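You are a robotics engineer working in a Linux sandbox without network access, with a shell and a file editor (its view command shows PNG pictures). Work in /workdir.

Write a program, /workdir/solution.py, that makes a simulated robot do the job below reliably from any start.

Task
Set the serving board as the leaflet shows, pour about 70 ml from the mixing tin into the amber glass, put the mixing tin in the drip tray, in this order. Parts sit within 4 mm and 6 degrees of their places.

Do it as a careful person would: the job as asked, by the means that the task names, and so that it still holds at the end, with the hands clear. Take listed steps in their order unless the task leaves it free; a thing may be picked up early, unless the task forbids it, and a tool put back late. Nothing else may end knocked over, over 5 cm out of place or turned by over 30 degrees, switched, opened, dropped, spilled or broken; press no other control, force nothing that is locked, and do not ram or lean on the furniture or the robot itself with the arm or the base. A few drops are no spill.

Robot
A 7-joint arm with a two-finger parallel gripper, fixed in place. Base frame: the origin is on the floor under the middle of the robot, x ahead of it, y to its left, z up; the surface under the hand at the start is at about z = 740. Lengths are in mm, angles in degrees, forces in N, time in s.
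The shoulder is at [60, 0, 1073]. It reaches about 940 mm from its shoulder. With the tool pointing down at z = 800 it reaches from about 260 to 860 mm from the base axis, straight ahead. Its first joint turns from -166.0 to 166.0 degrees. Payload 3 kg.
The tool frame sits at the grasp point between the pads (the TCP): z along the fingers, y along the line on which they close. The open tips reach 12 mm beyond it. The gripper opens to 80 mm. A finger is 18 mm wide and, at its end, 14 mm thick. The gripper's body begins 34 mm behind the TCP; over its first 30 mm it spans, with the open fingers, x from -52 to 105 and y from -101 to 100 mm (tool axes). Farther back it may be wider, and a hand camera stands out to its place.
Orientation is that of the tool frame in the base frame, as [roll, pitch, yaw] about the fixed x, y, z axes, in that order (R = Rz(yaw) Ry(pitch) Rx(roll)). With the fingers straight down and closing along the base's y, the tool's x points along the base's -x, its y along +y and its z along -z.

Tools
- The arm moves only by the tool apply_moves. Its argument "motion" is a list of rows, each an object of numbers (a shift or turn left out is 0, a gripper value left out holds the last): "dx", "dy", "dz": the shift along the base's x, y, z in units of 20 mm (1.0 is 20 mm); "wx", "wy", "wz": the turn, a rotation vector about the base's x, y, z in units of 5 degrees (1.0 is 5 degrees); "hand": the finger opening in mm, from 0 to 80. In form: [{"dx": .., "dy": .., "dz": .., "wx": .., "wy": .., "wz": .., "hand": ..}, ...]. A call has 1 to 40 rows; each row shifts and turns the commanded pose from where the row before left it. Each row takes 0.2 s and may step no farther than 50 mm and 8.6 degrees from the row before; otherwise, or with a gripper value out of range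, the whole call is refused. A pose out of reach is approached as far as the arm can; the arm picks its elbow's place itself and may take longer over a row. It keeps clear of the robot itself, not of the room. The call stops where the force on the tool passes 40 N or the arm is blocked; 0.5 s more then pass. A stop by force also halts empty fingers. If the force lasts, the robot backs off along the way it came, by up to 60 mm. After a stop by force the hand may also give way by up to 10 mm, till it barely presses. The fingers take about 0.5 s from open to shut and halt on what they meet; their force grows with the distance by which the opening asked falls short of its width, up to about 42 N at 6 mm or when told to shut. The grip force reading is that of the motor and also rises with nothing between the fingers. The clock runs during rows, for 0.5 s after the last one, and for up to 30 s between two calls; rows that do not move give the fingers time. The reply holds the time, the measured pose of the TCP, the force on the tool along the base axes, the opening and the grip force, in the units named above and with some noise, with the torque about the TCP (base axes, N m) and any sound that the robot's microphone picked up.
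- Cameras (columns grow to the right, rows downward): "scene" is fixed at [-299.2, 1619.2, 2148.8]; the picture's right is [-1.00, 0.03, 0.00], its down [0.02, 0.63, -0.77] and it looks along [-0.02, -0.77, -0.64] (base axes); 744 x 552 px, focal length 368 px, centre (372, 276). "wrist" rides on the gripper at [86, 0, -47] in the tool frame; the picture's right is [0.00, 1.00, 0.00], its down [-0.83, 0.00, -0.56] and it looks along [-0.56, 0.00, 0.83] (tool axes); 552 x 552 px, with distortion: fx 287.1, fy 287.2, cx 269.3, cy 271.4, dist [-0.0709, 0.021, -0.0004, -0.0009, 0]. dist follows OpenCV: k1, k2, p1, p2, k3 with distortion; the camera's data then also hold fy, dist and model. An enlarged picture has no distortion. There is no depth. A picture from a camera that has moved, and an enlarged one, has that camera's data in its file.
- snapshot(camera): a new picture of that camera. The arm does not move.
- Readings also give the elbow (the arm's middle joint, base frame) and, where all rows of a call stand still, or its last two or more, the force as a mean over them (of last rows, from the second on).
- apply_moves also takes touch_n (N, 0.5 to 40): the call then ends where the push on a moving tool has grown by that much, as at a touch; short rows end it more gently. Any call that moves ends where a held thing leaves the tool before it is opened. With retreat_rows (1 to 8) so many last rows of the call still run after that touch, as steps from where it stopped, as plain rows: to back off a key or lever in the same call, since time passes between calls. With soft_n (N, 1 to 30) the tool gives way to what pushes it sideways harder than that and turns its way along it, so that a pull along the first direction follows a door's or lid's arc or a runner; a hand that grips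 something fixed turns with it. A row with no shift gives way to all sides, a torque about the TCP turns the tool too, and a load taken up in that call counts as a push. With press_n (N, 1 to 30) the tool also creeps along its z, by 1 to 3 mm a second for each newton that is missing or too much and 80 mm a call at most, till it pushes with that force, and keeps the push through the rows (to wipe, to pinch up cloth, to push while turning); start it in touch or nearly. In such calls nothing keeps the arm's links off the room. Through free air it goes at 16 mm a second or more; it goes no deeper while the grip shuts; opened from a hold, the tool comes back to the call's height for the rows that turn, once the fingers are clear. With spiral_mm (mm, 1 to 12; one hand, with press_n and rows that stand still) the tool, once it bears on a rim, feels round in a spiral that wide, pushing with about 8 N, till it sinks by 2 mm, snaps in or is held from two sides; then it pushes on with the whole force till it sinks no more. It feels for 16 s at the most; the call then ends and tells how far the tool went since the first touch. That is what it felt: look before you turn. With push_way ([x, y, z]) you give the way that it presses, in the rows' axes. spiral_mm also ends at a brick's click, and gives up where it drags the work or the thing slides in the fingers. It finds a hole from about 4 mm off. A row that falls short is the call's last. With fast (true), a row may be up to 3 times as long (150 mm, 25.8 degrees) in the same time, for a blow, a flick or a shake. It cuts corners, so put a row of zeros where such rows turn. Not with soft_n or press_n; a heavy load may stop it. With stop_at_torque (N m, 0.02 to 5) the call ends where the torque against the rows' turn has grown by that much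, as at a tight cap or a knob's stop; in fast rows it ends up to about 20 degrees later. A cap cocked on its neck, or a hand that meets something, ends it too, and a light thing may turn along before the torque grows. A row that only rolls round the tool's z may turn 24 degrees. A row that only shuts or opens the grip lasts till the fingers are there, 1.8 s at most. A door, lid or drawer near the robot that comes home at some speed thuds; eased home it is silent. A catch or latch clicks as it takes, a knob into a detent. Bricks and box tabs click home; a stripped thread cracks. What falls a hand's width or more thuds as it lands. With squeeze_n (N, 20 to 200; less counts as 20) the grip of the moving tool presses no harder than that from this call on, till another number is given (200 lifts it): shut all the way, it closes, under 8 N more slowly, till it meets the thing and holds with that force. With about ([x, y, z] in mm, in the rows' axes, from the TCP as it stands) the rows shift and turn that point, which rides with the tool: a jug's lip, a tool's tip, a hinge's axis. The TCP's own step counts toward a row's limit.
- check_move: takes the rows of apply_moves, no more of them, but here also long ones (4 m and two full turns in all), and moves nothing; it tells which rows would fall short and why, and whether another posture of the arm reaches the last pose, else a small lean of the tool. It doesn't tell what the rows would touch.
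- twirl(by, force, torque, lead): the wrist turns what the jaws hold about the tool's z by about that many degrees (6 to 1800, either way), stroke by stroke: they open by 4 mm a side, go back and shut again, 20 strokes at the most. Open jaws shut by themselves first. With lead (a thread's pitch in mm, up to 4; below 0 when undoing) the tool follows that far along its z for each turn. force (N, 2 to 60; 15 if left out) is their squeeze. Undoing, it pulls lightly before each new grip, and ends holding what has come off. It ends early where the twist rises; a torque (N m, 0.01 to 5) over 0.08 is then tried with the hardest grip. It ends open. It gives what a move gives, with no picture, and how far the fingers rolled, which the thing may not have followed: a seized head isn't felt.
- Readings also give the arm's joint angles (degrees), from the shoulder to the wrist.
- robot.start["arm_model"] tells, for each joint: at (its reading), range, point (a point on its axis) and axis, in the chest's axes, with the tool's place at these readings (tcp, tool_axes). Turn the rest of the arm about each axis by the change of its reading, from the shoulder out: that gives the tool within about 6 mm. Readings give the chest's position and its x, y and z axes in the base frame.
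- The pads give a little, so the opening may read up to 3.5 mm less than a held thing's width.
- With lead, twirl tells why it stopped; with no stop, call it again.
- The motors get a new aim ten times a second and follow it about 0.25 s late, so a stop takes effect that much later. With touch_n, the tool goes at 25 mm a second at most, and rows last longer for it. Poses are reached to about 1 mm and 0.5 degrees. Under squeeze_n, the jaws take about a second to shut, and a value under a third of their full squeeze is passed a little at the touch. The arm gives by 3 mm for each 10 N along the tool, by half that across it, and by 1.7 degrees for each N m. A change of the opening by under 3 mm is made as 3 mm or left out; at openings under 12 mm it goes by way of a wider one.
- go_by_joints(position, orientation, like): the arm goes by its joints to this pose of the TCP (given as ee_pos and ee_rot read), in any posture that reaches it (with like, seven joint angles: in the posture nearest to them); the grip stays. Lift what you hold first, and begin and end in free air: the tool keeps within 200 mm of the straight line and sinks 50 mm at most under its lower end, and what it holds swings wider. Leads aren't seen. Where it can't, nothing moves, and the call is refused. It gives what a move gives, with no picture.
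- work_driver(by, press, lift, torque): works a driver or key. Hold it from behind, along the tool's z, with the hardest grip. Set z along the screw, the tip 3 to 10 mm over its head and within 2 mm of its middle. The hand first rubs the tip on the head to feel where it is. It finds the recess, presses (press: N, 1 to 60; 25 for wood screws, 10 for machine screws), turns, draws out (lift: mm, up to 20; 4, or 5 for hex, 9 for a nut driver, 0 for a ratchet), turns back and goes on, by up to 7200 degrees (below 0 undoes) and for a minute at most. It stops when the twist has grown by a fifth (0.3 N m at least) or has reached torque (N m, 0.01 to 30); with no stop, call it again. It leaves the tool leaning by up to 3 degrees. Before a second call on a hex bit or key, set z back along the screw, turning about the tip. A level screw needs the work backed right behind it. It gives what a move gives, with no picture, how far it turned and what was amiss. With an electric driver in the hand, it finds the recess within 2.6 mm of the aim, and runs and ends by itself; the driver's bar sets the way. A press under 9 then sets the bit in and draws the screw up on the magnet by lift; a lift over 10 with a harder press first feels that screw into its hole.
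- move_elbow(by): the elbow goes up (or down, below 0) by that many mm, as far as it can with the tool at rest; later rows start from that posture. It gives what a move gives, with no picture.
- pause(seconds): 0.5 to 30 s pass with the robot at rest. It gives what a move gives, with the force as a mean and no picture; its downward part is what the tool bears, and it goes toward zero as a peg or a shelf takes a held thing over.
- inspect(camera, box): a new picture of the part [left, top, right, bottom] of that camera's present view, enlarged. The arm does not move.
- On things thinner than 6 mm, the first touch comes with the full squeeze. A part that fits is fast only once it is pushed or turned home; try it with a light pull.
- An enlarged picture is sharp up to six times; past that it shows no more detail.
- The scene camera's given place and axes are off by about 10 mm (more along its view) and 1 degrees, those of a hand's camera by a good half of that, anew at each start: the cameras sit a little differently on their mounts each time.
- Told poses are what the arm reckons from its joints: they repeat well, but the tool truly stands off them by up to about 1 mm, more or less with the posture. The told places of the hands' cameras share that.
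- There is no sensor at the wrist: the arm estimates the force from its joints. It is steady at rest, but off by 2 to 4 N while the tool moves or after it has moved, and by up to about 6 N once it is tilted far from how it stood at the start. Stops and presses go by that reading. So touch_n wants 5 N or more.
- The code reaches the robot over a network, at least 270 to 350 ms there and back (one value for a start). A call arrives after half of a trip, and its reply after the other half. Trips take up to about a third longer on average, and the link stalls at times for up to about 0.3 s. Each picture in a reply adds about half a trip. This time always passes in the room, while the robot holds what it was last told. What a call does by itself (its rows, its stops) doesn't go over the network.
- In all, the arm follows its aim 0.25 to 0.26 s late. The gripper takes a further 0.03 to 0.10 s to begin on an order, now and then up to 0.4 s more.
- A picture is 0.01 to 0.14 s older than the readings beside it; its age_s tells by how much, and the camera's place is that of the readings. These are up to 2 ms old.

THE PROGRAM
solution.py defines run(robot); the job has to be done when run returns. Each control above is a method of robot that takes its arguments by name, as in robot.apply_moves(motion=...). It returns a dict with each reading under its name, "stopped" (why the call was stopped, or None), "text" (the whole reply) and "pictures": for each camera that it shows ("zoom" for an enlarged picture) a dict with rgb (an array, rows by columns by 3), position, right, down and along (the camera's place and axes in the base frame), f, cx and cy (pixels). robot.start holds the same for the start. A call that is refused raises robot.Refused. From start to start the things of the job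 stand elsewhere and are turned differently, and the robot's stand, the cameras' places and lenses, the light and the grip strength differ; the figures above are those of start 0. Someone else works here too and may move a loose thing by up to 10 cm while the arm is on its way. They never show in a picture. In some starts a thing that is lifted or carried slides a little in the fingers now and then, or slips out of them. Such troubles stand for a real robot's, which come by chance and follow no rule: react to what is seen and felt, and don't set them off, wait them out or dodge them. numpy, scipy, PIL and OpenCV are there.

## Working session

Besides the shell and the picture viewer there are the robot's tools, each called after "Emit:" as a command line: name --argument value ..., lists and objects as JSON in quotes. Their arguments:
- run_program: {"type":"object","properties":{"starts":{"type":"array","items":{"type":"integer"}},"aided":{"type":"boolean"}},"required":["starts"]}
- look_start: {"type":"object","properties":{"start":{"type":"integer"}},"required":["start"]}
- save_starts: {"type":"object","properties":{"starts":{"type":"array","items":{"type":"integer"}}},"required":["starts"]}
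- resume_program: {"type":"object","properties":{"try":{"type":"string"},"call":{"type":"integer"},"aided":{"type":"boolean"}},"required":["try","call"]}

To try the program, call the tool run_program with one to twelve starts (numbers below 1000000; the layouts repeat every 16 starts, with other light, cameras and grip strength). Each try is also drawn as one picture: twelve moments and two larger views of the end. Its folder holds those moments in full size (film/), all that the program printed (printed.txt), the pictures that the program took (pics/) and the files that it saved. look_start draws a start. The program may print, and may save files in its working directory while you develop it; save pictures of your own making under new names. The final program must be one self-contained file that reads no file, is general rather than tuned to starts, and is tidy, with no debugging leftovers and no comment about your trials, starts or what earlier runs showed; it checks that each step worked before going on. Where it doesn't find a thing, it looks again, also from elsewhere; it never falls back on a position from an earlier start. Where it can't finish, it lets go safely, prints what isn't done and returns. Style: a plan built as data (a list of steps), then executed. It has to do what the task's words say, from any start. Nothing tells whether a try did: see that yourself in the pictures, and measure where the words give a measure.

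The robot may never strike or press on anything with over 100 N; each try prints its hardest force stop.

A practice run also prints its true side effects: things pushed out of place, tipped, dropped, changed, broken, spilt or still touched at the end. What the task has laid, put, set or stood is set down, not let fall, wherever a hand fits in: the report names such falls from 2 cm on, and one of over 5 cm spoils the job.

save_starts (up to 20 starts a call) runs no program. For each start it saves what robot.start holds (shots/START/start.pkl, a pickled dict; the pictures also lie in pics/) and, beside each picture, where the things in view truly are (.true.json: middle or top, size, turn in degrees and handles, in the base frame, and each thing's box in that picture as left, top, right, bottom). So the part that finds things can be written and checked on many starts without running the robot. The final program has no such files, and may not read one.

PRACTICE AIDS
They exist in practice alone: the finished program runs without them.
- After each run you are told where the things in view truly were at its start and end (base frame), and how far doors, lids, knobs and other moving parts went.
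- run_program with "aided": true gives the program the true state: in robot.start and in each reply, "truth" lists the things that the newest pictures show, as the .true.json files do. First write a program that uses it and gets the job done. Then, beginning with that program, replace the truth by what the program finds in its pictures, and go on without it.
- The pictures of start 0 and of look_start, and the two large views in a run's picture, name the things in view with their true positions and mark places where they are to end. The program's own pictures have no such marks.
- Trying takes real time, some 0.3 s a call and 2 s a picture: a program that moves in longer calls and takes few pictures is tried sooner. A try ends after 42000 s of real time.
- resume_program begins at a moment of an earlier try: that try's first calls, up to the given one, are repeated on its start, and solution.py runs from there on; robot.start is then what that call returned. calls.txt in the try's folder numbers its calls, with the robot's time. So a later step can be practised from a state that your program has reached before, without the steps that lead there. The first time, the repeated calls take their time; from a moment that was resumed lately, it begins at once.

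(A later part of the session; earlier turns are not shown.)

```bash
cd /workdir; cat src/40_view.py src/50_find.py src/55_liquid.py
```

```text
# ---------------------------------------------------------------------------------------------
# Pictures
# ---------------------------------------------------------------------------------------------

class View:
    """A picture from the hand's camera, freed of distortion.

    `hiding` holds the corners of convex bodies that ride with the hand and block the view.
    """

    def __init__(self, picture, hiding, mount):
        told = np.array([[picture["f"], 0, picture["cx"] - 0.5],
                         [0, picture.get("fy", picture["f"]), picture["cy"] - 0.5], [0, 0, 1]])
        self.f, self.centre, self.rgb = float(picture["f"]), told[:2, 2], picture["rgb"]
        if "dist" in picture:
            ideal = told.copy()
            ideal[1, 1] = self.f
            maps = cv2.initUndistortRectifyMap(told, np.array(picture["dist"]), None, ideal,
                                               self.rgb.shape[1::-1], cv2.CV_32FC1)
            self.rgb = cv2.remap(self.rgb, *maps, cv2.INTER_CUBIC, None, cv2.BORDER_REPLICATE)
        axes = np.array([picture["right"], picture["down"], picture["along"]]).T
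        self.told = np.array(picture["position"], float), Rotation.from_matrix(axes).as_matrix()
        self.hiding, self.fields = hiding, {}
        self.logs = np.log(self.rgb.astype(np.float32) + 12)
        soft = cv2.GaussianBlur(self.logs, (0, 0), 1.0)
        self.hue = soft[..., :2] - soft[..., 1:]
        self.remount(mount)

    def placed(self, mount):
        """The camera's place and axes, if it sits off its told place by this shift and turn."""
        eye, axes = self.told
        return eye + axes @ mount[:3], axes @ Rotation.from_rotvec(mount[3:], True).as_matrix()

    def remount(self, mount):
        self.mount, (self.eye, self.axes) = mount, self.placed(mount)
        clear = np.zeros(self.rgb.shape[:2], np.uint8)
        clear[3:-3, 3:-3] = 1
        for corners in self.hiding:
            cv2.fillConvexPoly(clear, cv2.convexHull(self.pixels(corners).astype(np.int32)), 0)
        self.clear = cv2.erode(clear, np.ones((5, 5), np.uint8)).astype(np.float32)

    def hidden_by(self, bodies):
        view = copy.copy(self)
        view.hiding = bodies
        view.remount(self.mount)
        return view

    def local(self, points):
        return (points - self.eye).astype(np.float32) @ self.axes.astype(np.float32)

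    def pixels(self, points):
        local = self.local(points)
        return local[..., :2] * (self.f / np.maximum(local[..., 2:], 5)) + self.centre

    def rays(self, pixels):
        return np.c_[(pixels - self.centre) / self.f, np.ones(len(pixels))]

    @staticmethod
    def sample(layer, pixels):
        """What a layer of the picture holds at these pixels, and zero outside it."""
        flat = pixels.reshape(-1, 2).astype(np.float32)
        rows = np.resize(flat, (len(flat) // 1024 + 1, 1024, 2))
        values = cv2.remap(layer, rows, None, cv2.INTER_LINEAR).reshape(-1, *layer.shape[2:])
        return values[:len(flat)].reshape(pixels.shape[:-1] + layer.shape[2:])

    def edges(self, blur):
        """How plainly an edge runs through each pixel, as a vector at twice its normal's angle."""
        blur = max(0.8, 2 ** (round(2 * np.log2(blur)) / 2))
        if blur not in self.fields:
            soft = cv2.GaussianBlur(self.logs, (0, 0), max(0.6, 0.4 * blur))
            gy, gx = np.gradient(soft, axis=(0, 1))
            tensor = np.stack([gx * gx - gy * gy, 2 * gx * gy, gx * gx + gy * gy], -1).sum(2)
            tensor = cv2.GaussianBlur(tensor, (0, 0), 0.8 * blur)
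            energy = tensor[..., 2]
            usual = 2 * np.percentile(energy, 25) + 0.2 * cv2.GaussianBlur(energy, (0, 0), 2 * blur)
            self.fields[blur] = tensor[..., :2] / (0.8 * energy + usual + 1e-7)[..., None]
        return self.fields[blur]

    def edge_along(self, points, tangents, blur):
        """How well edges run along the tangents, within `blur` mm, and whether the points show."""
        local, way = self.local(points), tangents @ self.axes.astype(np.float32)
        blur = blur * self.f / np.linalg.norm(local[len(local) // 2, 0])
        slope = local[..., :2] / np.maximum(local[..., 2:], 5)
        pixels, way = slope * self.f + self.centre, way[..., :2] - slope * way[..., 2:]
        field = self.sample(self.edges(blur), pixels)
        dx, dy = way[..., 0], way[..., 1]
        along = (field[..., 0] * (dy * dy - dx * dx) - field[..., 1] * 2 * dx * dy)
        return along / (dx * dx + dy * dy + 1e-9), self.sample(self.clear, pixels)

    def like(self, points, hue):
        """How like the given hue the picture is at the points, and whether they show."""
        if hue not in self.fields:
            middle, spread = np.array(hue, np.float32).reshape(2, 2)
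            like = 1 / (1 + (((self.hue - middle) / spread) ** 2).sum(2) ** 2)
            burnt_out = (self.rgb[..., 1] > 248) & (middle[1] > 0.3)
            self.fields[hue] = np.maximum(like, np.float32(0.7) * burnt_out)
        pixels = self.pixels(points)
        return self.sample(self.fields[hue], pixels), self.sample(self.clear, pixels)


# The edges of a wide open pad that the camera sees: both ends, and the way out of the pad.
PAD_EDGES = np.array([[(7.8, 42.5, 10.65), (7.8, 47.5, 10.65), (0, 0, 1)],
                      [(7.8, 49.7, 7.6), (7.8, 49.7, -3.4), (0, 1, 0)],
                      [(6.0, 47.9, -5.35), (-6.0, 47.9, -5.35), (0, 1, 0)],
                      [(-7.9, 46.5, -5.35), (-7.9, 41.5, -5.35), (-1, 0, 0)]])


def shift_by_pads(views, mount):
    """The camera's shift at which the dark pads lie where they belong."""
    grey = cv2.GaussianBlur(np.mean([view.logs.mean(2) for view in views], 0), (0, 0), 0.8)
    first, last, out = np.vstack([PAD_EDGES, PAD_EDGES * [1, -1, 1]]).transpose(1, 0, 2)
    pairs = np.linspace(first, last, 6) + np.multiply.outer([-0.3, 0.3], out[None])
    pairs = (pairs.reshape(2, -1, 3) - CAMERA_AT) @ CAMERA_AXES
    shift, turn = mount[:3], Rotation.from_rotvec(mount[3:], degrees=True).as_matrix()
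    for step in (0.4, 0.05):
        shifts = shift + step * np.array(list(itertools.product(range(-9, 10), repeat=3)))
        local = (pairs[:, None] - shifts[:, None]) @ turn
        dark, light = View.sample(grey, local[..., :2] / local[..., 2:] * views[0].f + views[0].centre)
        shift = shifts[(light - dark).sum(1).argmax()]
    return shift


def fit_mount(views):
    """How the camera sits off its told place, from the marks that the views have in common and
    from the open fingers."""
    sift, marks = cv2.SIFT_create(2000, contrastThreshold=0.02, enable_precise_upscale=True), []
    for view in views:
        grey = cv2.cvtColor(view.rgb, cv2.COLOR_RGB2GRAY)
        spots, looks = sift.detectAndCompute(grey, view.clear.astype(np.uint8))
        if len(spots) > 20:
            marks.append((view, view.rays(np.array([spot.pt for spot in spots])), looks))
    pairs = []
    for (one, rays, looks), (other, other_rays, other_looks) in itertools.combinations(marks, 2):
        same = np.array([(best.queryIdx, best.trainIdx)
                         for best, rival in cv2.BFMatcher().knnMatch(looks, other_looks, k=2)
                         if best.distance < 0.75 * rival.distance])
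        if len(same) >= 10:
            pairs.append((one, other, rays[same[:, 0]], other_rays[same[:, 1]]))
    if len(pairs) < 4:
        raise Trouble("the pictures have too little in common to set the camera by")

    def misses(mount):
        result = []
        for one, other, rays, other_rays in pairs:
            (eye, axes), (other_eye, other_axes) = one.placed(mount), other.placed(mount)
            lines = np.cross(other_eye - eye, other_rays @ other_axes.T) @ axes
            other_lines = np.cross(other_eye - eye, rays @ axes.T) @ other_axes
            slope = np.linalg.norm(np.c_[lines[:, :2], other_lines[:, :2]], axis=1)
            result.append(one.f * (lines * rays).sum(1) / slope)
        return np.concatenate(result)

    mount = np.zeros(6)
    for scale in (4.0, 1.5, 0.5):
        mount = least_squares(misses, mount, loss="cauchy", f_scale=scale).x
    for _ in range(2):
        mount[:3] = shift_by_pads(views, mount)
        mount[3:] = least_squares(lambda turn: misses(np.r_[mount[:3], turn]), mount[3:],
                                  loss="cauchy", f_scale=0.5).x
    return mount

# ---------------------------------------------------------------------------------------------
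# Finding things
# ---------------------------------------------------------------------------------------------

def circle(radius, z=0.0, count=24, weight=1.0, at=(0.0, 0.0)):
    """A line of a thing: rows of a point, the tangent there, and the weight it has."""
    around = (np.arange(count) + 0.618 * radius) * 360.0 / count
    return np.c_[radius * level(around) + [*at, z], level(around + 90), np.full(count, weight)]


def rectangle(size, z=0.0, count=6, weight=1.0, at=(0.0, 0.0), share=0.8):
    sides, along = [], share * np.linspace(-1, 1, count)[:, None]
    for azimuth in (0.0, 90.0, 180.0, 270.0):
        points = (level(azimuth) + along * level(azimuth + 90)) * [*size, 0] / 2 + [*at, z]
        sides.append(np.c_[points, np.tile([*level(azimuth + 90), weight], (count, 1))])
    return np.vstack(sides)


def cube_edges(side, middle):
    around = np.vstack([rectangle((side, side), z, 3, share=0.7) for z in (-side / 2, side / 2)])
    edges = np.vstack([around, around[around[:, 3] ** 2 > 0.5][:, [2, 1, 0, 5, 4, 3, 6]]])
    return edges + [0, 0, middle, 0, 0, 0, 0]


def patch(inner, outer, z=0.0):
    """Spots where a thing shows its hue, and spots around it where it does not."""
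    return np.vstack([circle(inner / 2, z, 4), circle(inner, z, 6), circle(outer, z, 8, -0.5)])


def prism(*lines):
    return np.vstack(lines)[:, :3]


def block(size, height):
    return prism(*(rectangle(size, z, 2, share=1) for z in (0, -height)))


def weighed(views, poses, marks, read):
    """The weighted mean of what `read` finds at the marks, for each of a thing's poses.

    A pose is a row of x, y, z, yaw and tilt. Marks that do not show count a little against it.
    """
    result, weights = [], marks[:, 6].astype(np.float32)
    whole = np.maximum(weights, 0)
    for part in np.array_split(poses, len(poses) * len(marks) // 200000 + 1):
        axes = turned(part[:, 3], part[:, 4]).astype(np.float32)
        points = part[:, None, :3].astype(np.float32) + marks[:, :3].astype(np.float32) @ axes
        tangents = marks[:, 3:6].astype(np.float32) @ axes
        found, shown = 0, 0
        for view in views:
            values, clear = read(view, points, tangents)
            found, shown = found + (values * clear) @ weights, shown + clear @ whole
        result.append(found / (0.8 * shown + 0.2 * len(views) * whole.sum()))
    return np.concatenate(result)


@dataclass
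class Kind:
    """What a kind of thing looks like, in its own axes from the middle of its top.

    `body` holds points of its hull. `period` is the turn after which it looks the same again,
    `toppled` the height of its top and its tilt when it lies on its side, `sure` the score that
    it has at least in a close look, and `lifted` more lines that show when it is in the hand.
    """
    height: float
    body: np.ndarray
    lines: tuple
    spots: np.ndarray
    hue: tuple
    period: float = 0.0
    toppled: tuple = ()
    sure: float = 0.75
    lifted: tuple = ()
    shortlist = 1500

    def middle(self, thing):
        return thing.points([0.0, 0.0, -self.height / 2])

    @property
    def radius(self):
        return np.linalg.norm(self.body[:, :2], axis=1).max()

    def edges_at(self, view, points, tangents, blur):
        return view.edge_along(points, tangents, blur)

    def line_score(self, views, poses, blur, rough=False):
        marks = self.lines[0][::2] if rough else np.vstack(self.lines)
        return weighed(views, poses, marks, lambda *where: self.edges_at(*where, blur))

    def hue_score(self, views, poses):
        return 0.4 * weighed(views, poses, self.spots, lambda view, at, _: view.like(at, self.hue))


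class ClearCube(Kind):
    """A clear cube with rounded edges, known by its outline and by the calm around that."""
    shortlist = 20000

    def edges_at(self, view, points, tangents, blur):
        normals = np.cross(tangents, points - view.eye.astype(np.float32))
        normals /= np.linalg.norm(normals, axis=-1, keepdims=True)
        facing = (normals * (points - points.mean(-2, keepdims=True))).sum(-1)
        normals *= np.sign(facing)[..., None]
        on, clear = view.edge_along(points + ICE_ROUNDING * normals, tangents, blur)
        beyond = view.edge_along(points + (ICE_ROUNDING + 2.5 * blur) * normals, tangents, blur)[0]
        return 1.5 * on - abs(beyond), clear * (abs(facing) > ICE / 2 - ICE_ROUNDING)


def glass(hue):
    return Kind(GLASS_HEIGHT, prism(circle(GLASS), circle(GLASS, -GLASS_HEIGHT)),
                (circle(GLASS), circle(GLASS_BORE)), patch(18, 75, -50), hue,
                lifted=(circle(GLASS, -GLASS_HEIGHT),))


def tray(size, height, hue, period):
    lines = (rectangle(size, -1, 8), rectangle(np.subtract(size, 9), -3, 8, 0.3))
    spots = patch(0.4 * min(size), 0.75 * max(size))
    return Kind(height, block(size, height), lines, spots, hue, period, sure=1.15)


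# Hues are log(red / green) and log(green / blue), followed by the spread of each.
TABLE_HUE, GREY = (-0.13, 0.17, 0.08, 0.13), (0.0, 0.01, 0.08, 0.11)
HOLLOW = Kind(BOARD_HEIGHT, None, (circle(RECESSES["end recess"][1]),), patch(20, 90),
              (0.19, 0.16, 0.1, 0.12))
ICE_FROM_ABOVE = Kind(ICE, None, (rectangle((ICE, ICE), -ICE_ROUNDING, 8, share=0.75),),
                      patch(9, 50), GREY, 90.0)
KINDS = {
    "board": Kind(BOARD_HEIGHT, block(BOARD_SIZE, BOARD_HEIGHT),
                  (np.vstack([circle(radius, at=at) for at, radius in RECESSES.values()]),
                   rectangle(BOARD_SIZE, count=8), rectangle(LABEL_SIZE, count=3, at=LABEL_AT)),
                  np.vstack([rectangle((26, 5), count=2, at=LABEL_AT),
                             rectangle((64, 26), count=2, weight=-0.5, at=LABEL_AT)]),
                  (0.2, 0.7, 0.3, 0.4), 360.0),
    "drip tray": tray(DRIP_TRAY_SIZE, DRIP_TRAY_HEIGHT, (0.9, 0.06, 0.4, 0.25), 90.0),
    "ice tray": tray(ICE_TRAY_SIZE, ICE_TRAY_HEIGHT, GREY, 180.0),
    "amber glass": glass((0.33, 0.8, 0.25, 0.4)),
    "soda glass": glass((-0.07, 0.11, 0.1, 0.12)),
    "mixing tin": Kind(TIN_HEIGHT, prism(*(circle(TIN + s * (TIN_FOOT - TIN), -s * TIN_HEIGHT)
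                                           for s in np.linspace(0, 1, 12))),
                       (circle(TIN), circle(TIN_BORE)), patch(18, 75, -10), (0.03, 0.1, 0.07, 0.2)),
    "lime": Kind(LIME_HEIGHT, prism(circle(LIME), circle(0.7 * LIME, -LIME_HEIGHT)),
                 (circle(LIME, count=36),), patch(19, 38), (-0.03, 0.45, 0.09, 0.25)),
    "strainer rest": Kind(REST_HEIGHT, prism(circle(REST), circle(REST + 3, -REST_HEIGHT)),
                          (circle(REST), circle(REST_BORE)), patch(14, 52, -6), GREY),
    "strainer": Kind(STRAINER_HEIGHT, prism(circle(STRAINER), circle(STRAINER, -STRAINER_BAND),
                                            circle(4.7, -STRAINER_HEIGHT)),
                     (circle(STRAINER), circle(26.2), circle(23.3, -3.0),
                      circle(STRAINER, -STRAINER_BAND, weight=0.4)),
                     patch(14, 48, -6), GREY, toppled=(31.7, 51.5), sure=1.0),
    "ice block": ClearCube(ICE, block((ICE, ICE), ICE),
                           (cube_edges(ICE - 2 * ICE_ROUNDING, -ICE / 2),), patch(9, 50), GREY, 90.0),
}


def kind_of(name):
    return KINDS[name.rstrip(" 0123456789")]


def spread(poses, *offsets):
    """Each pose with every mix of the offsets to x, y, z, yaw and tilt."""
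    mixes = np.stack(np.meshgrid(*offsets, indexing="ij"), -1).reshape(-1, 5)
    return (np.reshape(poses, (-1, 1, 5)) + mixes).reshape(-1, 5)


def distinct(poses, scores, count, gap):
    """The best poses that lie at least `gap` apart."""
    chosen, scores = [], scores.copy()
    while len(chosen) < count and len(scores) and scores.max() > -np.inf:
        chosen.append(poses[scores.argmax()])
        scores[np.hypot(*(poses[:, :2] - chosen[-1][:2]).T) < gap] = -np.inf
    return chosen


def refine(views, kind, pose, blurs=(2.0, 1.0), rise=False, turn=True):
    """Shifts and turns a pose till the thing's lines lie best on the pictures' edges."""
    lever = np.radians(np.linalg.norm(kind.lines[0][:, :2], axis=1).max())
    turns, tilts = bool(turn and (kind.period or pose[4])), bool(turn and pose[4])
    free = np.array([1, 1, rise or tilts, turns / lever, tilts / lever])
    for blur in blurs:
        for step in (blur, blur / 2, blur / 4):
            for _ in range(4):
                near = spread(pose, *([0, -step * f, step * f] if f else [0] for f in free))
                scores = kind.line_score(views, near, blur)
                pose = near[scores.argmax()]
                if scores.argmax() == 0:
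                    break
    score = scores.max() + kind.hue_score(views, pose[None])[0]
    return Thing(pose[:3], wrap(pose[3]), pose[4], float(score))


def candidates(views, kind, floor, count=5, blurs=(2.0, 1.0)):
    """The likeliest places of a thing that rests on one of the floor points, best first."""
    things = []
    for height, tilt in [(kind.height, 0.0), kind.toppled][:1 + bool(kind.toppled)]:
        poses = np.c_[floor + height * UP, np.zeros((len(floor), 2))]
        hues, period = kind.hue_score(views, poses), 360.0 if tilt else kind.period
        if period:
            keep = np.argsort(-hues)[:kind.shortlist]
            yaws = np.arange(0, period, 15.0 if tilt else 6.0)
            poses, hues = spread(poses[keep], 0, 0, 0, yaws, tilt), np.repeat(hues[keep], len(yaws))
        scores = kind.line_score(views, poses, blurs[0], rough=True) + hues
        starts = distinct(poses, scores, count, 7 * blurs[0])
        things += [refine(views, kind, pose, blurs) for pose in starts]
    things.sort(key=lambda thing: -thing.score)
    return [thing for rank, thing in enumerate(things)
            if all(apart(thing.top, better.top) > 10 for better in things[:rank])]


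def find_board(views, floor):
    """The board, by trying each round hollow as one of its large recesses."""
    kind, poses = KINDS["board"], []
    yaws = np.arange(0, 360, 2.0)
    for hollow in candidates(views, HOLLOW, floor, 8):
        for name in ("end recess", "middle recess"):
            tops = hollow.top - np.r_[RECESSES[name][0], 0] @ turned(yaws, 0.0)
            poses.append(np.c_[tops, yaws, 0 * yaws])
    poses = np.vstack(poses)
    scores = kind.line_score(views, poses, 2.0) + kind.hue_score(views, poses)
    return refine(views, kind, poses[scores.argmax()])


def table_points(middle, radius, pitch=3.0):
    ticks = np.arange(-radius, radius + pitch, pitch)
    offsets = np.stack(np.meshgrid(ticks, ticks, 0.0), -1).reshape(-1, 3)
    return at_height(middle, TABLE) + offsets[np.linalg.norm(offsets, axis=1) <= radius]


# ---------------------------------------------------------------------------------------------
# The liquid in the tin
# ---------------------------------------------------------------------------------------------

def tin_bore(depth):
    return TIN_BORE + (TIN_FOOT_BORE - TIN_BORE) * depth / TIN_DEPTH


def volume_below(depth):
    top, foot = tin_bore(depth), TIN_FOOT_BORE
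    return np.pi / 3 * (TIN_DEPTH - depth) * (top * top + top * foot + foot * foot) / 1000


def volume_kept(tilt):
    """What the tin can hold when it is tilted this far."""
    depths = np.linspace(0, TIN_DEPTH, 400)
    radii = tin_bore(depths)
    chord = np.clip((TIN_BORE - depths / np.tan(np.radians(tilt))) / radii, -1, 1)
    areas = radii ** 2 * (np.arccos(chord) - chord * np.sqrt(1 - chord ** 2))
    return areas.mean() * TIN_DEPTH / 1000


def tilt_keeping(volume):
    return brentq(lambda tilt: volume_kept(tilt) - np.clip(volume, 2.0, 225.0), 1.0, 90.0)


def volume_seen(view, tin):
    """What the tin holds, from the size of the liquid's yellow surface as seen through the mouth."""
    tin = refine([view], KINDS["mixing tin"], tin.row, (1.0, 0.5, 0.25), rise=True, turn=False)
    yellow = cv2.GaussianBlur(view.logs[..., :2].mean(2) - view.logs[..., 2], (0, 0), 1.0)
    depths, aside, scores = np.arange(20.0, TIN_DEPTH, 0.5), np.arange(-5.0, 5.1, 0.5), []
    offsets, ring = spread(np.zeros(5), aside, aside, 0, 0, 0)[:, None, :3], circle(1.0, count=48)
    for depth in depths:
        points = tin.points([0, 0, -depth]) + offsets + tin_bore(depth) * ring[:, :3]
        share = (tin.top[2] - view.eye[2]) / (points[..., 2:] - view.eye[2])
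        at_mouth = view.eye + share * (points - view.eye) - tin.top
        edge, shown = view.edge_along(points, ring[:, 3:6], 0.35)
        shown = shown * (np.linalg.norm(at_mouth, axis=-1) < TIN_BORE - 0.7)
        inside, outside = (view.sample(yellow, view.pixels(points + way * ring[:, :3]))
                           for way in (-0.6, 0.6))
        found = ((edge + np.clip((inside - outside) / 0.15, -1, 1)) * shown).sum(1)
        scores.append((found / (0.7 * shown.sum(1) + 0.3 * len(ring))).max())
    if max(scores) < 0.8:
        raise Missing("the level in the tin cannot be seen")
    return volume_below(depths[np.argmax(scores)])
```

```bash
cd /workdir; cat src/60_scene.py src/80_plan.py
```

```text
# ---------------------------------------------------------------------------------------------
# Keeping track of the table
# ---------------------------------------------------------------------------------------------

# Places of the camera round the board: outward, leftward, turn and lean of the hand.
SURVEY = ((40, 230, 90, 10), (-150, 240, 125, 15), (-180, 0, 180, 5), (-20, 0, 180, 20),
          (-150, -240, 235, 15), (40, -230, 270, 10), (110, 0, 350, 30))
SWEEPS = ((-20.0, 25.0, 70.0), (95.0, 48.0, 2.0, -45.0, -90.0, -135.0))
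FLOORS = {"board": BOARD_HEIGHT, "drip tray": TRAY_FLOOR, "ice tray": TRAY_FLOOR}
LOOSE = ("soda glass", "amber glass", "mixing tin", "lime", "strainer", "strainer rest")
CLOSE, HELD, ICE_BLOCKS = (1.0, 0.5), 0.45, 6


@dataclass
class Hold:
    """How a thing sits in the hand: the hand's lean when the thing is upright, and the way from
    the TCP to the thing's top then (ahead, left, up). In a makeshift hold, which only serves to
    shift the thing, it is turned and tilted by `lie` at that lean."""
    name: str
    lean: float
    offset: np.ndarray
    lie: tuple = (0.0, 0.0)

    @property
    def makeshift(self):
        return any(self.lie)

    @property
    def sideways(self):
        return self.lean > 58

    def frame(self, axes):
        """The thing's axes as columns, for the given axes of the tool."""
        return axes @ tool_axes(0.0, self.lean).T

    def pose_for(self, top, heading, tilt=0.0, roll=0.0):
        pose = Pose(top, heading, self.lean - tilt, roll)
        return pose.shifted(-self.frame(pose.axes) @ self.offset)

    @property
    def load(self):
        body = Thing(self.offset, *self.lie).points(kind_of(self.name).body)
        return body @ tool_axes(0.0, self.lean)


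class Scene:
    """What stands where, kept up to date by looking."""

    def __init__(self, arm):
        self.arm, self.lens = arm, arm.robot.start["pictures"]["wrist"]
        self.mount, self.sweep_views, self.surveys, self.fresh = np.zeros(6), [], 0, False
        self.things, self.hold, self.placed, self.doubts = {}, None, {}, []
        self.ice_in, self.clutter, self.table = {}, None, None

    def __getitem__(self, name):
        if name not in self.things:
            raise Missing(f"the {name} has not been found")
        return self.things[name]

    @property
    def ice_left(self):
        return ICE_BLOCKS - sum(self.ice_in.values())

    def held(self):
        point, axes = self.arm.measured()
        frame = self.hold.frame(axes)
        ahead, _, up = turned(*self.hold.lie) @ frame.T
        top, tilt = point + frame @ self.hold.offset, np.degrees(np.arccos(min(up[2], 1)))
        return Thing(top, azimuth_of(ahead)) if tilt < 3 else Thing(top, azimuth_of(up), tilt)

    def floor(self, middle, radius, pitch=3.0):
        """Points that a thing may rest on."""
        points = table_points(middle, radius, pitch)
        for name in FLOORS.keys() & self.things.keys():
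            points[self.within(name, points), 2] += FLOORS[name]
        for at, _ in RECESSES.values():
            off = (points - self["board"].points([*at, 0]))[:, :2]
            points[np.hypot(*off.T) < 6, 2] -= RECESS_DEPTH
        return points

    def within(self, name, points):
        local = (points - self[name].top) @ turned(self[name].yaw, 0.0).T
        return (abs(local) < KINDS[name].body.max(0))[..., :2].all(-1)

    def hull(self, name):
        return self[name].points(kind_of(name).body)

    def room(self, *without):
        """The height map of all but the named things."""
        room = copy.copy(self.clutter)
        for name in self.things.keys() - without:
            body = self.hull(name)
            room.build(room.covered(body), np.ceil(body[:, 2].max() / 2) * 2)
        return room

    def free_spots(self, *without):
        room = self.room(*without)
        inland = room.distance_to(~self.table | (room.heights > 0)) > 45
        return room.points()[::12, ::12][inland[::12, ::12]]

    def picture(self, at=None, size=None, of_held=False):
        """A new picture; enlarged to span `size` round the point `at`, if that is given."""
        point, axes = self.arm.measured()
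        hiding = [point + body @ axes.T for body in hand_bodies(self.arm.opening)]
        if self.hold and not of_held:
            hiding.append(point + self.hold.load @ axes.T)
        if at is None:
            reply = self.arm.robot.snapshot(camera="wrist")
            return View(reply["pictures"]["wrist"], hiding, self.mount)
        x, y, z = ((at - point) @ axes - CAMERA_AT) @ CAMERA_AXES
        scale, whole = self.lens["f"] / max(z, 20.0), len(self.lens["rgb"])
        half = np.clip(scale * size / 2, whole / 12, whole / 2)
        middle = np.clip(np.array([self.lens["cx"] + scale * x, self.lens["cy"] + scale * y]),
                         half, whole - half)
        box = [int(value) for value in (*(middle - half), *(middle + half))]
        reply = self.arm.robot.inspect(camera="wrist", box=box)
        return View(reply["pictures"]["zoom"], hiding, self.mount)

    def sweep(self):
        """Looks round for the board."""
        linkage, boards = self.arm.linkage, []
        for bearings in SWEEPS:
            here = linkage.bearing(self.arm.point)
            for bearing in min(bearings, bearings[::-1], key=lambda way: abs(way[0] - here)):
                point = at_height(linkage.shoulder + 420 * level(bearing), 1230.0)
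                self.arm.travel(Pose(point, bearing + 180, 5.0))
                view, floor = self.picture(), table_points(linkage.shoulder, 950.0, 4.0)
                shown = view.sample(view.clear, view.pixels(floor)) > 0
                boards.append(find_board([view], floor[shown]))
                self.sweep_views.append(view)
            best = max(boards, key=lambda board: board.score)
            if best.score > 0.65:
                return best
        raise Missing("the board is nowhere to be seen")

    def survey(self):
        """Looks at the table from all sides, each time from other places, and finds everything."""
        linkage, views, closer = self.arm.linkage, [], []
        on_board = [self.hull(name) for name in self.placed]
        ice_tray = self.things.get("ice tray") if self.ice_left else None
        board = self.things.pop("board", None) or self.sweep()
        bearing = linkage.bearing(board.top)
        middle = linkage.at_reach(board.top, min(620.0, apart(board.top, linkage.shoulder)))
        middle += min(self.surveys, 1) * 40 * level(bearing + 140 * self.surveys)
        self.surveys += 1
        for outward, leftward, turn, lean in SURVEY:
            eye = middle + outward * level(bearing) + leftward * level(bearing + 90)
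            pose = Pose(at_height(eye, 1200.0), bearing + turn, lean)
            pose = pose.shifted(-pose.axes @ CAMERA_AT)
            if linkage.ease([pose]) > 2:
                self.arm.travel(pose)
                views.append(self.picture())
                if ice_tray:
                    closer.append(self.picture(ice_tray.top, 440.0))
        if not self.mount.any():
            self.mount = fit_mount(views)
        for view in views + self.sweep_views:
            view.remount(self.mount)
        self.refind_board([view.hidden_by(view.hiding + on_board) for view in views], board)
        self.identify(views, closer)
        self.map_clutter(views + self.sweep_views)
        self.sweep_views, self.fresh = [], True

    def refind_board(self, views, board):
        board = max(find_board(views, table_points(board.top, 250.0)),
                    refine(views, KINDS["board"], board.row), key=lambda thing: thing.score)
        if board.score < (0.65 if self.placed else 0.85):
            raise Missing("the board is not where it seemed to be")
        self.things = {"board": board}

    def identify(self, views, closer):
        board = self["board"]
        for name in ("drip tray", "ice tray"):
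            found = candidates(views, KINDS[name], table_points(board.top, 480.0))[0]
            if found.score > 0.75:
                self.things[name] = found
        for name, step in self.placed.items():
            self.things[name] = step.goal(self)
        floor = self.floor(board.top, 480.0)
        claims = [(name, thing) for name in LOOSE if name not in self.placed
                  for thing in candidates(views, KINDS[name], floor, 6) if thing.score > 0.7]
        if self.ice_left:
            floor = self.floor(self["ice tray"].top, min(190.0 + 120 * len(self.doubts), 430.0), 3.5)
            blocks = candidates(closer or views, KINDS["ice block"], floor, 20)
            claims += [(f"ice block {number}", block) for block in blocks if block.score > 0.42
                       for number in range(self.ice_left)]
        for name, thing in sorted(claims, key=self.merit, reverse=True):
            if name not in self.things and not self.overlaps(name, thing):
                self.things[name] = thing

    def merit(self, claim):
        """A find counts for less where a close look has failed, and the strainer's plain rest
        for less than the strainer, whose rim it passes for."""
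        name, thing = claim
        failed = sum(kind is kind_of(name) and apart(top, thing.top) < 15
                     for kind, top in self.doubts)
        return thing.score - 0.2 * failed - 0.07 * (name == "strainer rest")

    def overlaps(self, name, thing):
        kind = kind_of(name)
        return any(apart(kind.middle(thing), kind_of(other).middle(self[other]))
                   < 0.7 * (kind.radius + kind_of(other).radius)
                   for other in self.things.keys() - FLOORS.keys())

    def map_clutter(self, views):
        """Maps what else hides the table. The wider a thing is, the taller it is taken to be."""
        clutter = self.clutter = HeightMap(self["board"].top)
        floor = clutter.points()
        likes, clears = np.swapaxes([view.like(floor, TABLE_HUE) for view in views], 0, 1)
        bare = cv2.GaussianBlur((likes * clears).sum(0) / (clears.sum(0) + 0.1), (0, 0), 1.2)
        _, regions, sizes, _ = cv2.connectedComponentsWithStats((bare > 0.5).astype(np.uint8))
        self.table = clutter.covered(floor[regions == 1 + sizes[1:, cv2.CC_STAT_AREA].argmax()])
        unknown = clutter.distance_to(self.room().heights > 0) > 10
        inside = clutter.distance_to(~(self.table & unknown & (bare < 0.22)))
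        for width, margin, height in ((6.0, 6.0, 36.0), (36.0, 60.0, 80.0), (60.0, 10.0, 170.0)):
            clutter.build(clutter.distance_to(inside > width) <= margin, TABLE + height)

    def examine(self, name):
        """Looks closely for a loose thing at and about its place."""
        kind, thought = kind_of(name), self[name]
        view = self.picture(thought.top, 125.0)
        found = candidates([view], kind, self.floor(kind.middle(thought), 26.0, 1.5), 3, CLOSE)[0]
        if found.score < kind.sure:
            self.doubts.append((kind, thought.top))
            raise Missing(f"the {name} is not where it was")
        self.things[name] = found
        return found

    def confirm(self, name, view, rise=False):
        """Makes sure that a thing is within a few mm of its place, and tells just where."""
        if name in FLOORS:
            hulls = [self.hull(other) for other in self.things.keys() - FLOORS.keys()]
            view = view.hidden_by(view.hiding + hulls)
        found = refine([view], kind_of(name), self[name].row, (2.0, *CLOSE), rise)
        if found.score < kind_of(name).sure - 0.2:
            raise Missing(f"the {name} is not where it should be")
        return found

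    def top_block(self, name):
        """The top ice block in a glass, with its place given from the glass's axis."""
        glass = self.held() if self.hold else self[name]
        depth = GLASS_HEIGHT - GLASS_FLOOR - self.ice_in[name] * ICE
        view = self.picture(glass.top - depth / 3 * UP, 100.0, of_held=True)
        glass, aside = refine([view], KINDS[name], glass.row, CLOSE), np.arange(-9.5, 9.6, 0.5)
        poses = spread(glass.row, aside, aside, -depth, np.arange(-45.0, 45.0, 2.0), 0)
        scores = ICE_FROM_ABOVE.line_score([view], poses, 0.4)
        poses, scores = (values[np.argsort(-scores)[:3000]] for values in (poses, scores))
        scores = scores + 0.5 * KINDS["ice block"].line_score([view], poses, 0.4)
        best = poses[scores.argmax()]
        return Thing((best[:3] - glass.top) * [1, 1, 0], best[3], score=float(scores.max()))

    def check_neighbours(self):
        """Makes sure that the tall things under the hand have not been moved."""
        if self.fresh:
            self.fresh = False
            return
        view = self.picture()
        for name in self.things.keys() - self.placed.keys():
            kind, thing = kind_of(name), self[name]
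            shown = view.sample(view.clear, view.pixels(thing.points(kind.lines[0][:, :3])))
            if (kind.height > 100 and apart(thing.top, self.arm.point) < 260 and shown.mean() > 0.8
                    and refine([view], kind, thing.row).score < 0.7):
                raise Missing(f"the {name} seems to have been moved")

    def check_hold(self):
        """Sees whether the held thing has slid or swung. Tells whether it was seen at all."""
        hold, (point, axes) = self.hold, self.arm.measured()
        view, kind = self.picture(self.held().top, 130.0, of_held=True), kind_of(hold.name)
        kind = replace(kind, lines=kind.lines + kind.lifted)

        def best(changes, blur):
            frames = axes @ tool_axes(0.0, hold.lean + changes[:, 3]).transpose(0, 2, 1)
            tops = point + np.einsum("nij,nj->ni", frames, hold.offset + changes[:, :3])
            tilts = np.degrees(np.arccos(np.minimum(frames[:, 2, 2], 1)))
            scores = kind.line_score([view], np.c_[tops, azimuth_of(frames[..., 2]), tilts], blur)
            return scores.max(), changes[scores.argmax()]

        nearby = np.arange(-1.0, 1.1, 0.25)
        found = best(spread(np.zeros(5), range(-6, 7), 0, range(-30, 5), range(-12, 13, 2), 0), 1.0)
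        stayed, moved = (best(spread(change, nearby, 0, nearby, nearby, 0), 0.5)
                         for change in (np.zeros(5), found[1]))
        if moved[0] > max(stayed[0] + 0.15, HELD):
            hold.offset, hold.lean = hold.offset + moved[1][:3], hold.lean + moved[1][3]
        return max(stayed[0], moved[0]) > HELD


# ---------------------------------------------------------------------------------------------
# The plan
# ---------------------------------------------------------------------------------------------

@dataclass(frozen=True)
class Step:
    """`skill` is done with the thing `name`, whose top is to end at `at` from the top of `onto`."""
    words: str
    skill: object
    name: str
    onto: str
    at: tuple = (0.0, 0.0, 0.0)
    slack: float = 3.5
    volume: float = 0.0

    def goal(self, scene):
        return Thing(scene[self.onto].points(self.at), scene["board"].yaw)


def into_recess(name, recess):
    at = (*RECESSES[recess][0], KINDS[name].height - RECESS_DEPTH)
    return Step(f"the {name} in the {recess}", Worker.put, name, "board", at)


def ice_into(name):
    steps = []
    for count in (1, 2, 3):
        steps += [Step(f"ice block {count} into the {name}", Worker.drop, "ice block", name,
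                       (0.0, 0.0, GRIPS["ice block"].reach + 2.5)),
                  Step(f"a square stack of {count} in the {name}", Worker.right_ice, "ice block",
                       name)]
    return steps


PLAN = [
    into_recess("soda glass", "end recess"),
    into_recess("amber glass", "middle recess"),
    *ice_into("amber glass"),
    *ice_into("soda glass"),
    into_recess("lime", "small recess"),
    Step("the strainer on the amber glass", Worker.put, "strainer", "amber glass",
         (0.0, 0.0, STRAINER_BAND)),
    Step("70 ml in the amber glass", Worker.pour, "mixing tin", "strainer", volume=70.0),
    Step("the mixing tin in the drip tray", Worker.put, "mixing tin", "drip tray",
         (0.0, 0.0, TIN_HEIGHT + TRAY_FLOOR - DRIP_TRAY_HEIGHT), slack=15.0),
]
ATTEMPTS = 8


def carry_out(worker, step, refused):
    """Tries a step till it has worked. Tells whether it has."""
    worker.planner.tried.clear()
    troubled, unsure = False, not worker.scene.things
    for _ in range(ATTEMPTS):
        try:
            if troubled or unsure:
                worker.recover(unsure)
            unsure = False
            step.skill(worker, step)
            return True
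        except (Trouble, refused) as trouble:
            print(f"Trouble with {step.words}: {trouble}.")
            troubled, unsure = True, unsure or isinstance(trouble, Missing)
    return False


def run(robot):
    worker = Worker(robot)
    for count, step in enumerate(PLAN):
        if not carry_out(worker, step, robot.Refused):
            try:
                worker.recover(False)
                if worker.scene.hold:
                    worker.set_aside()
            except (Trouble, robot.Refused) as trouble:
                print(f"Trouble with letting go: {trouble}.")
            print("Not done: " + "; ".join(step.words for step in PLAN[count:]) + ".")
            return
        print(f"Done: {step.words}.")
```

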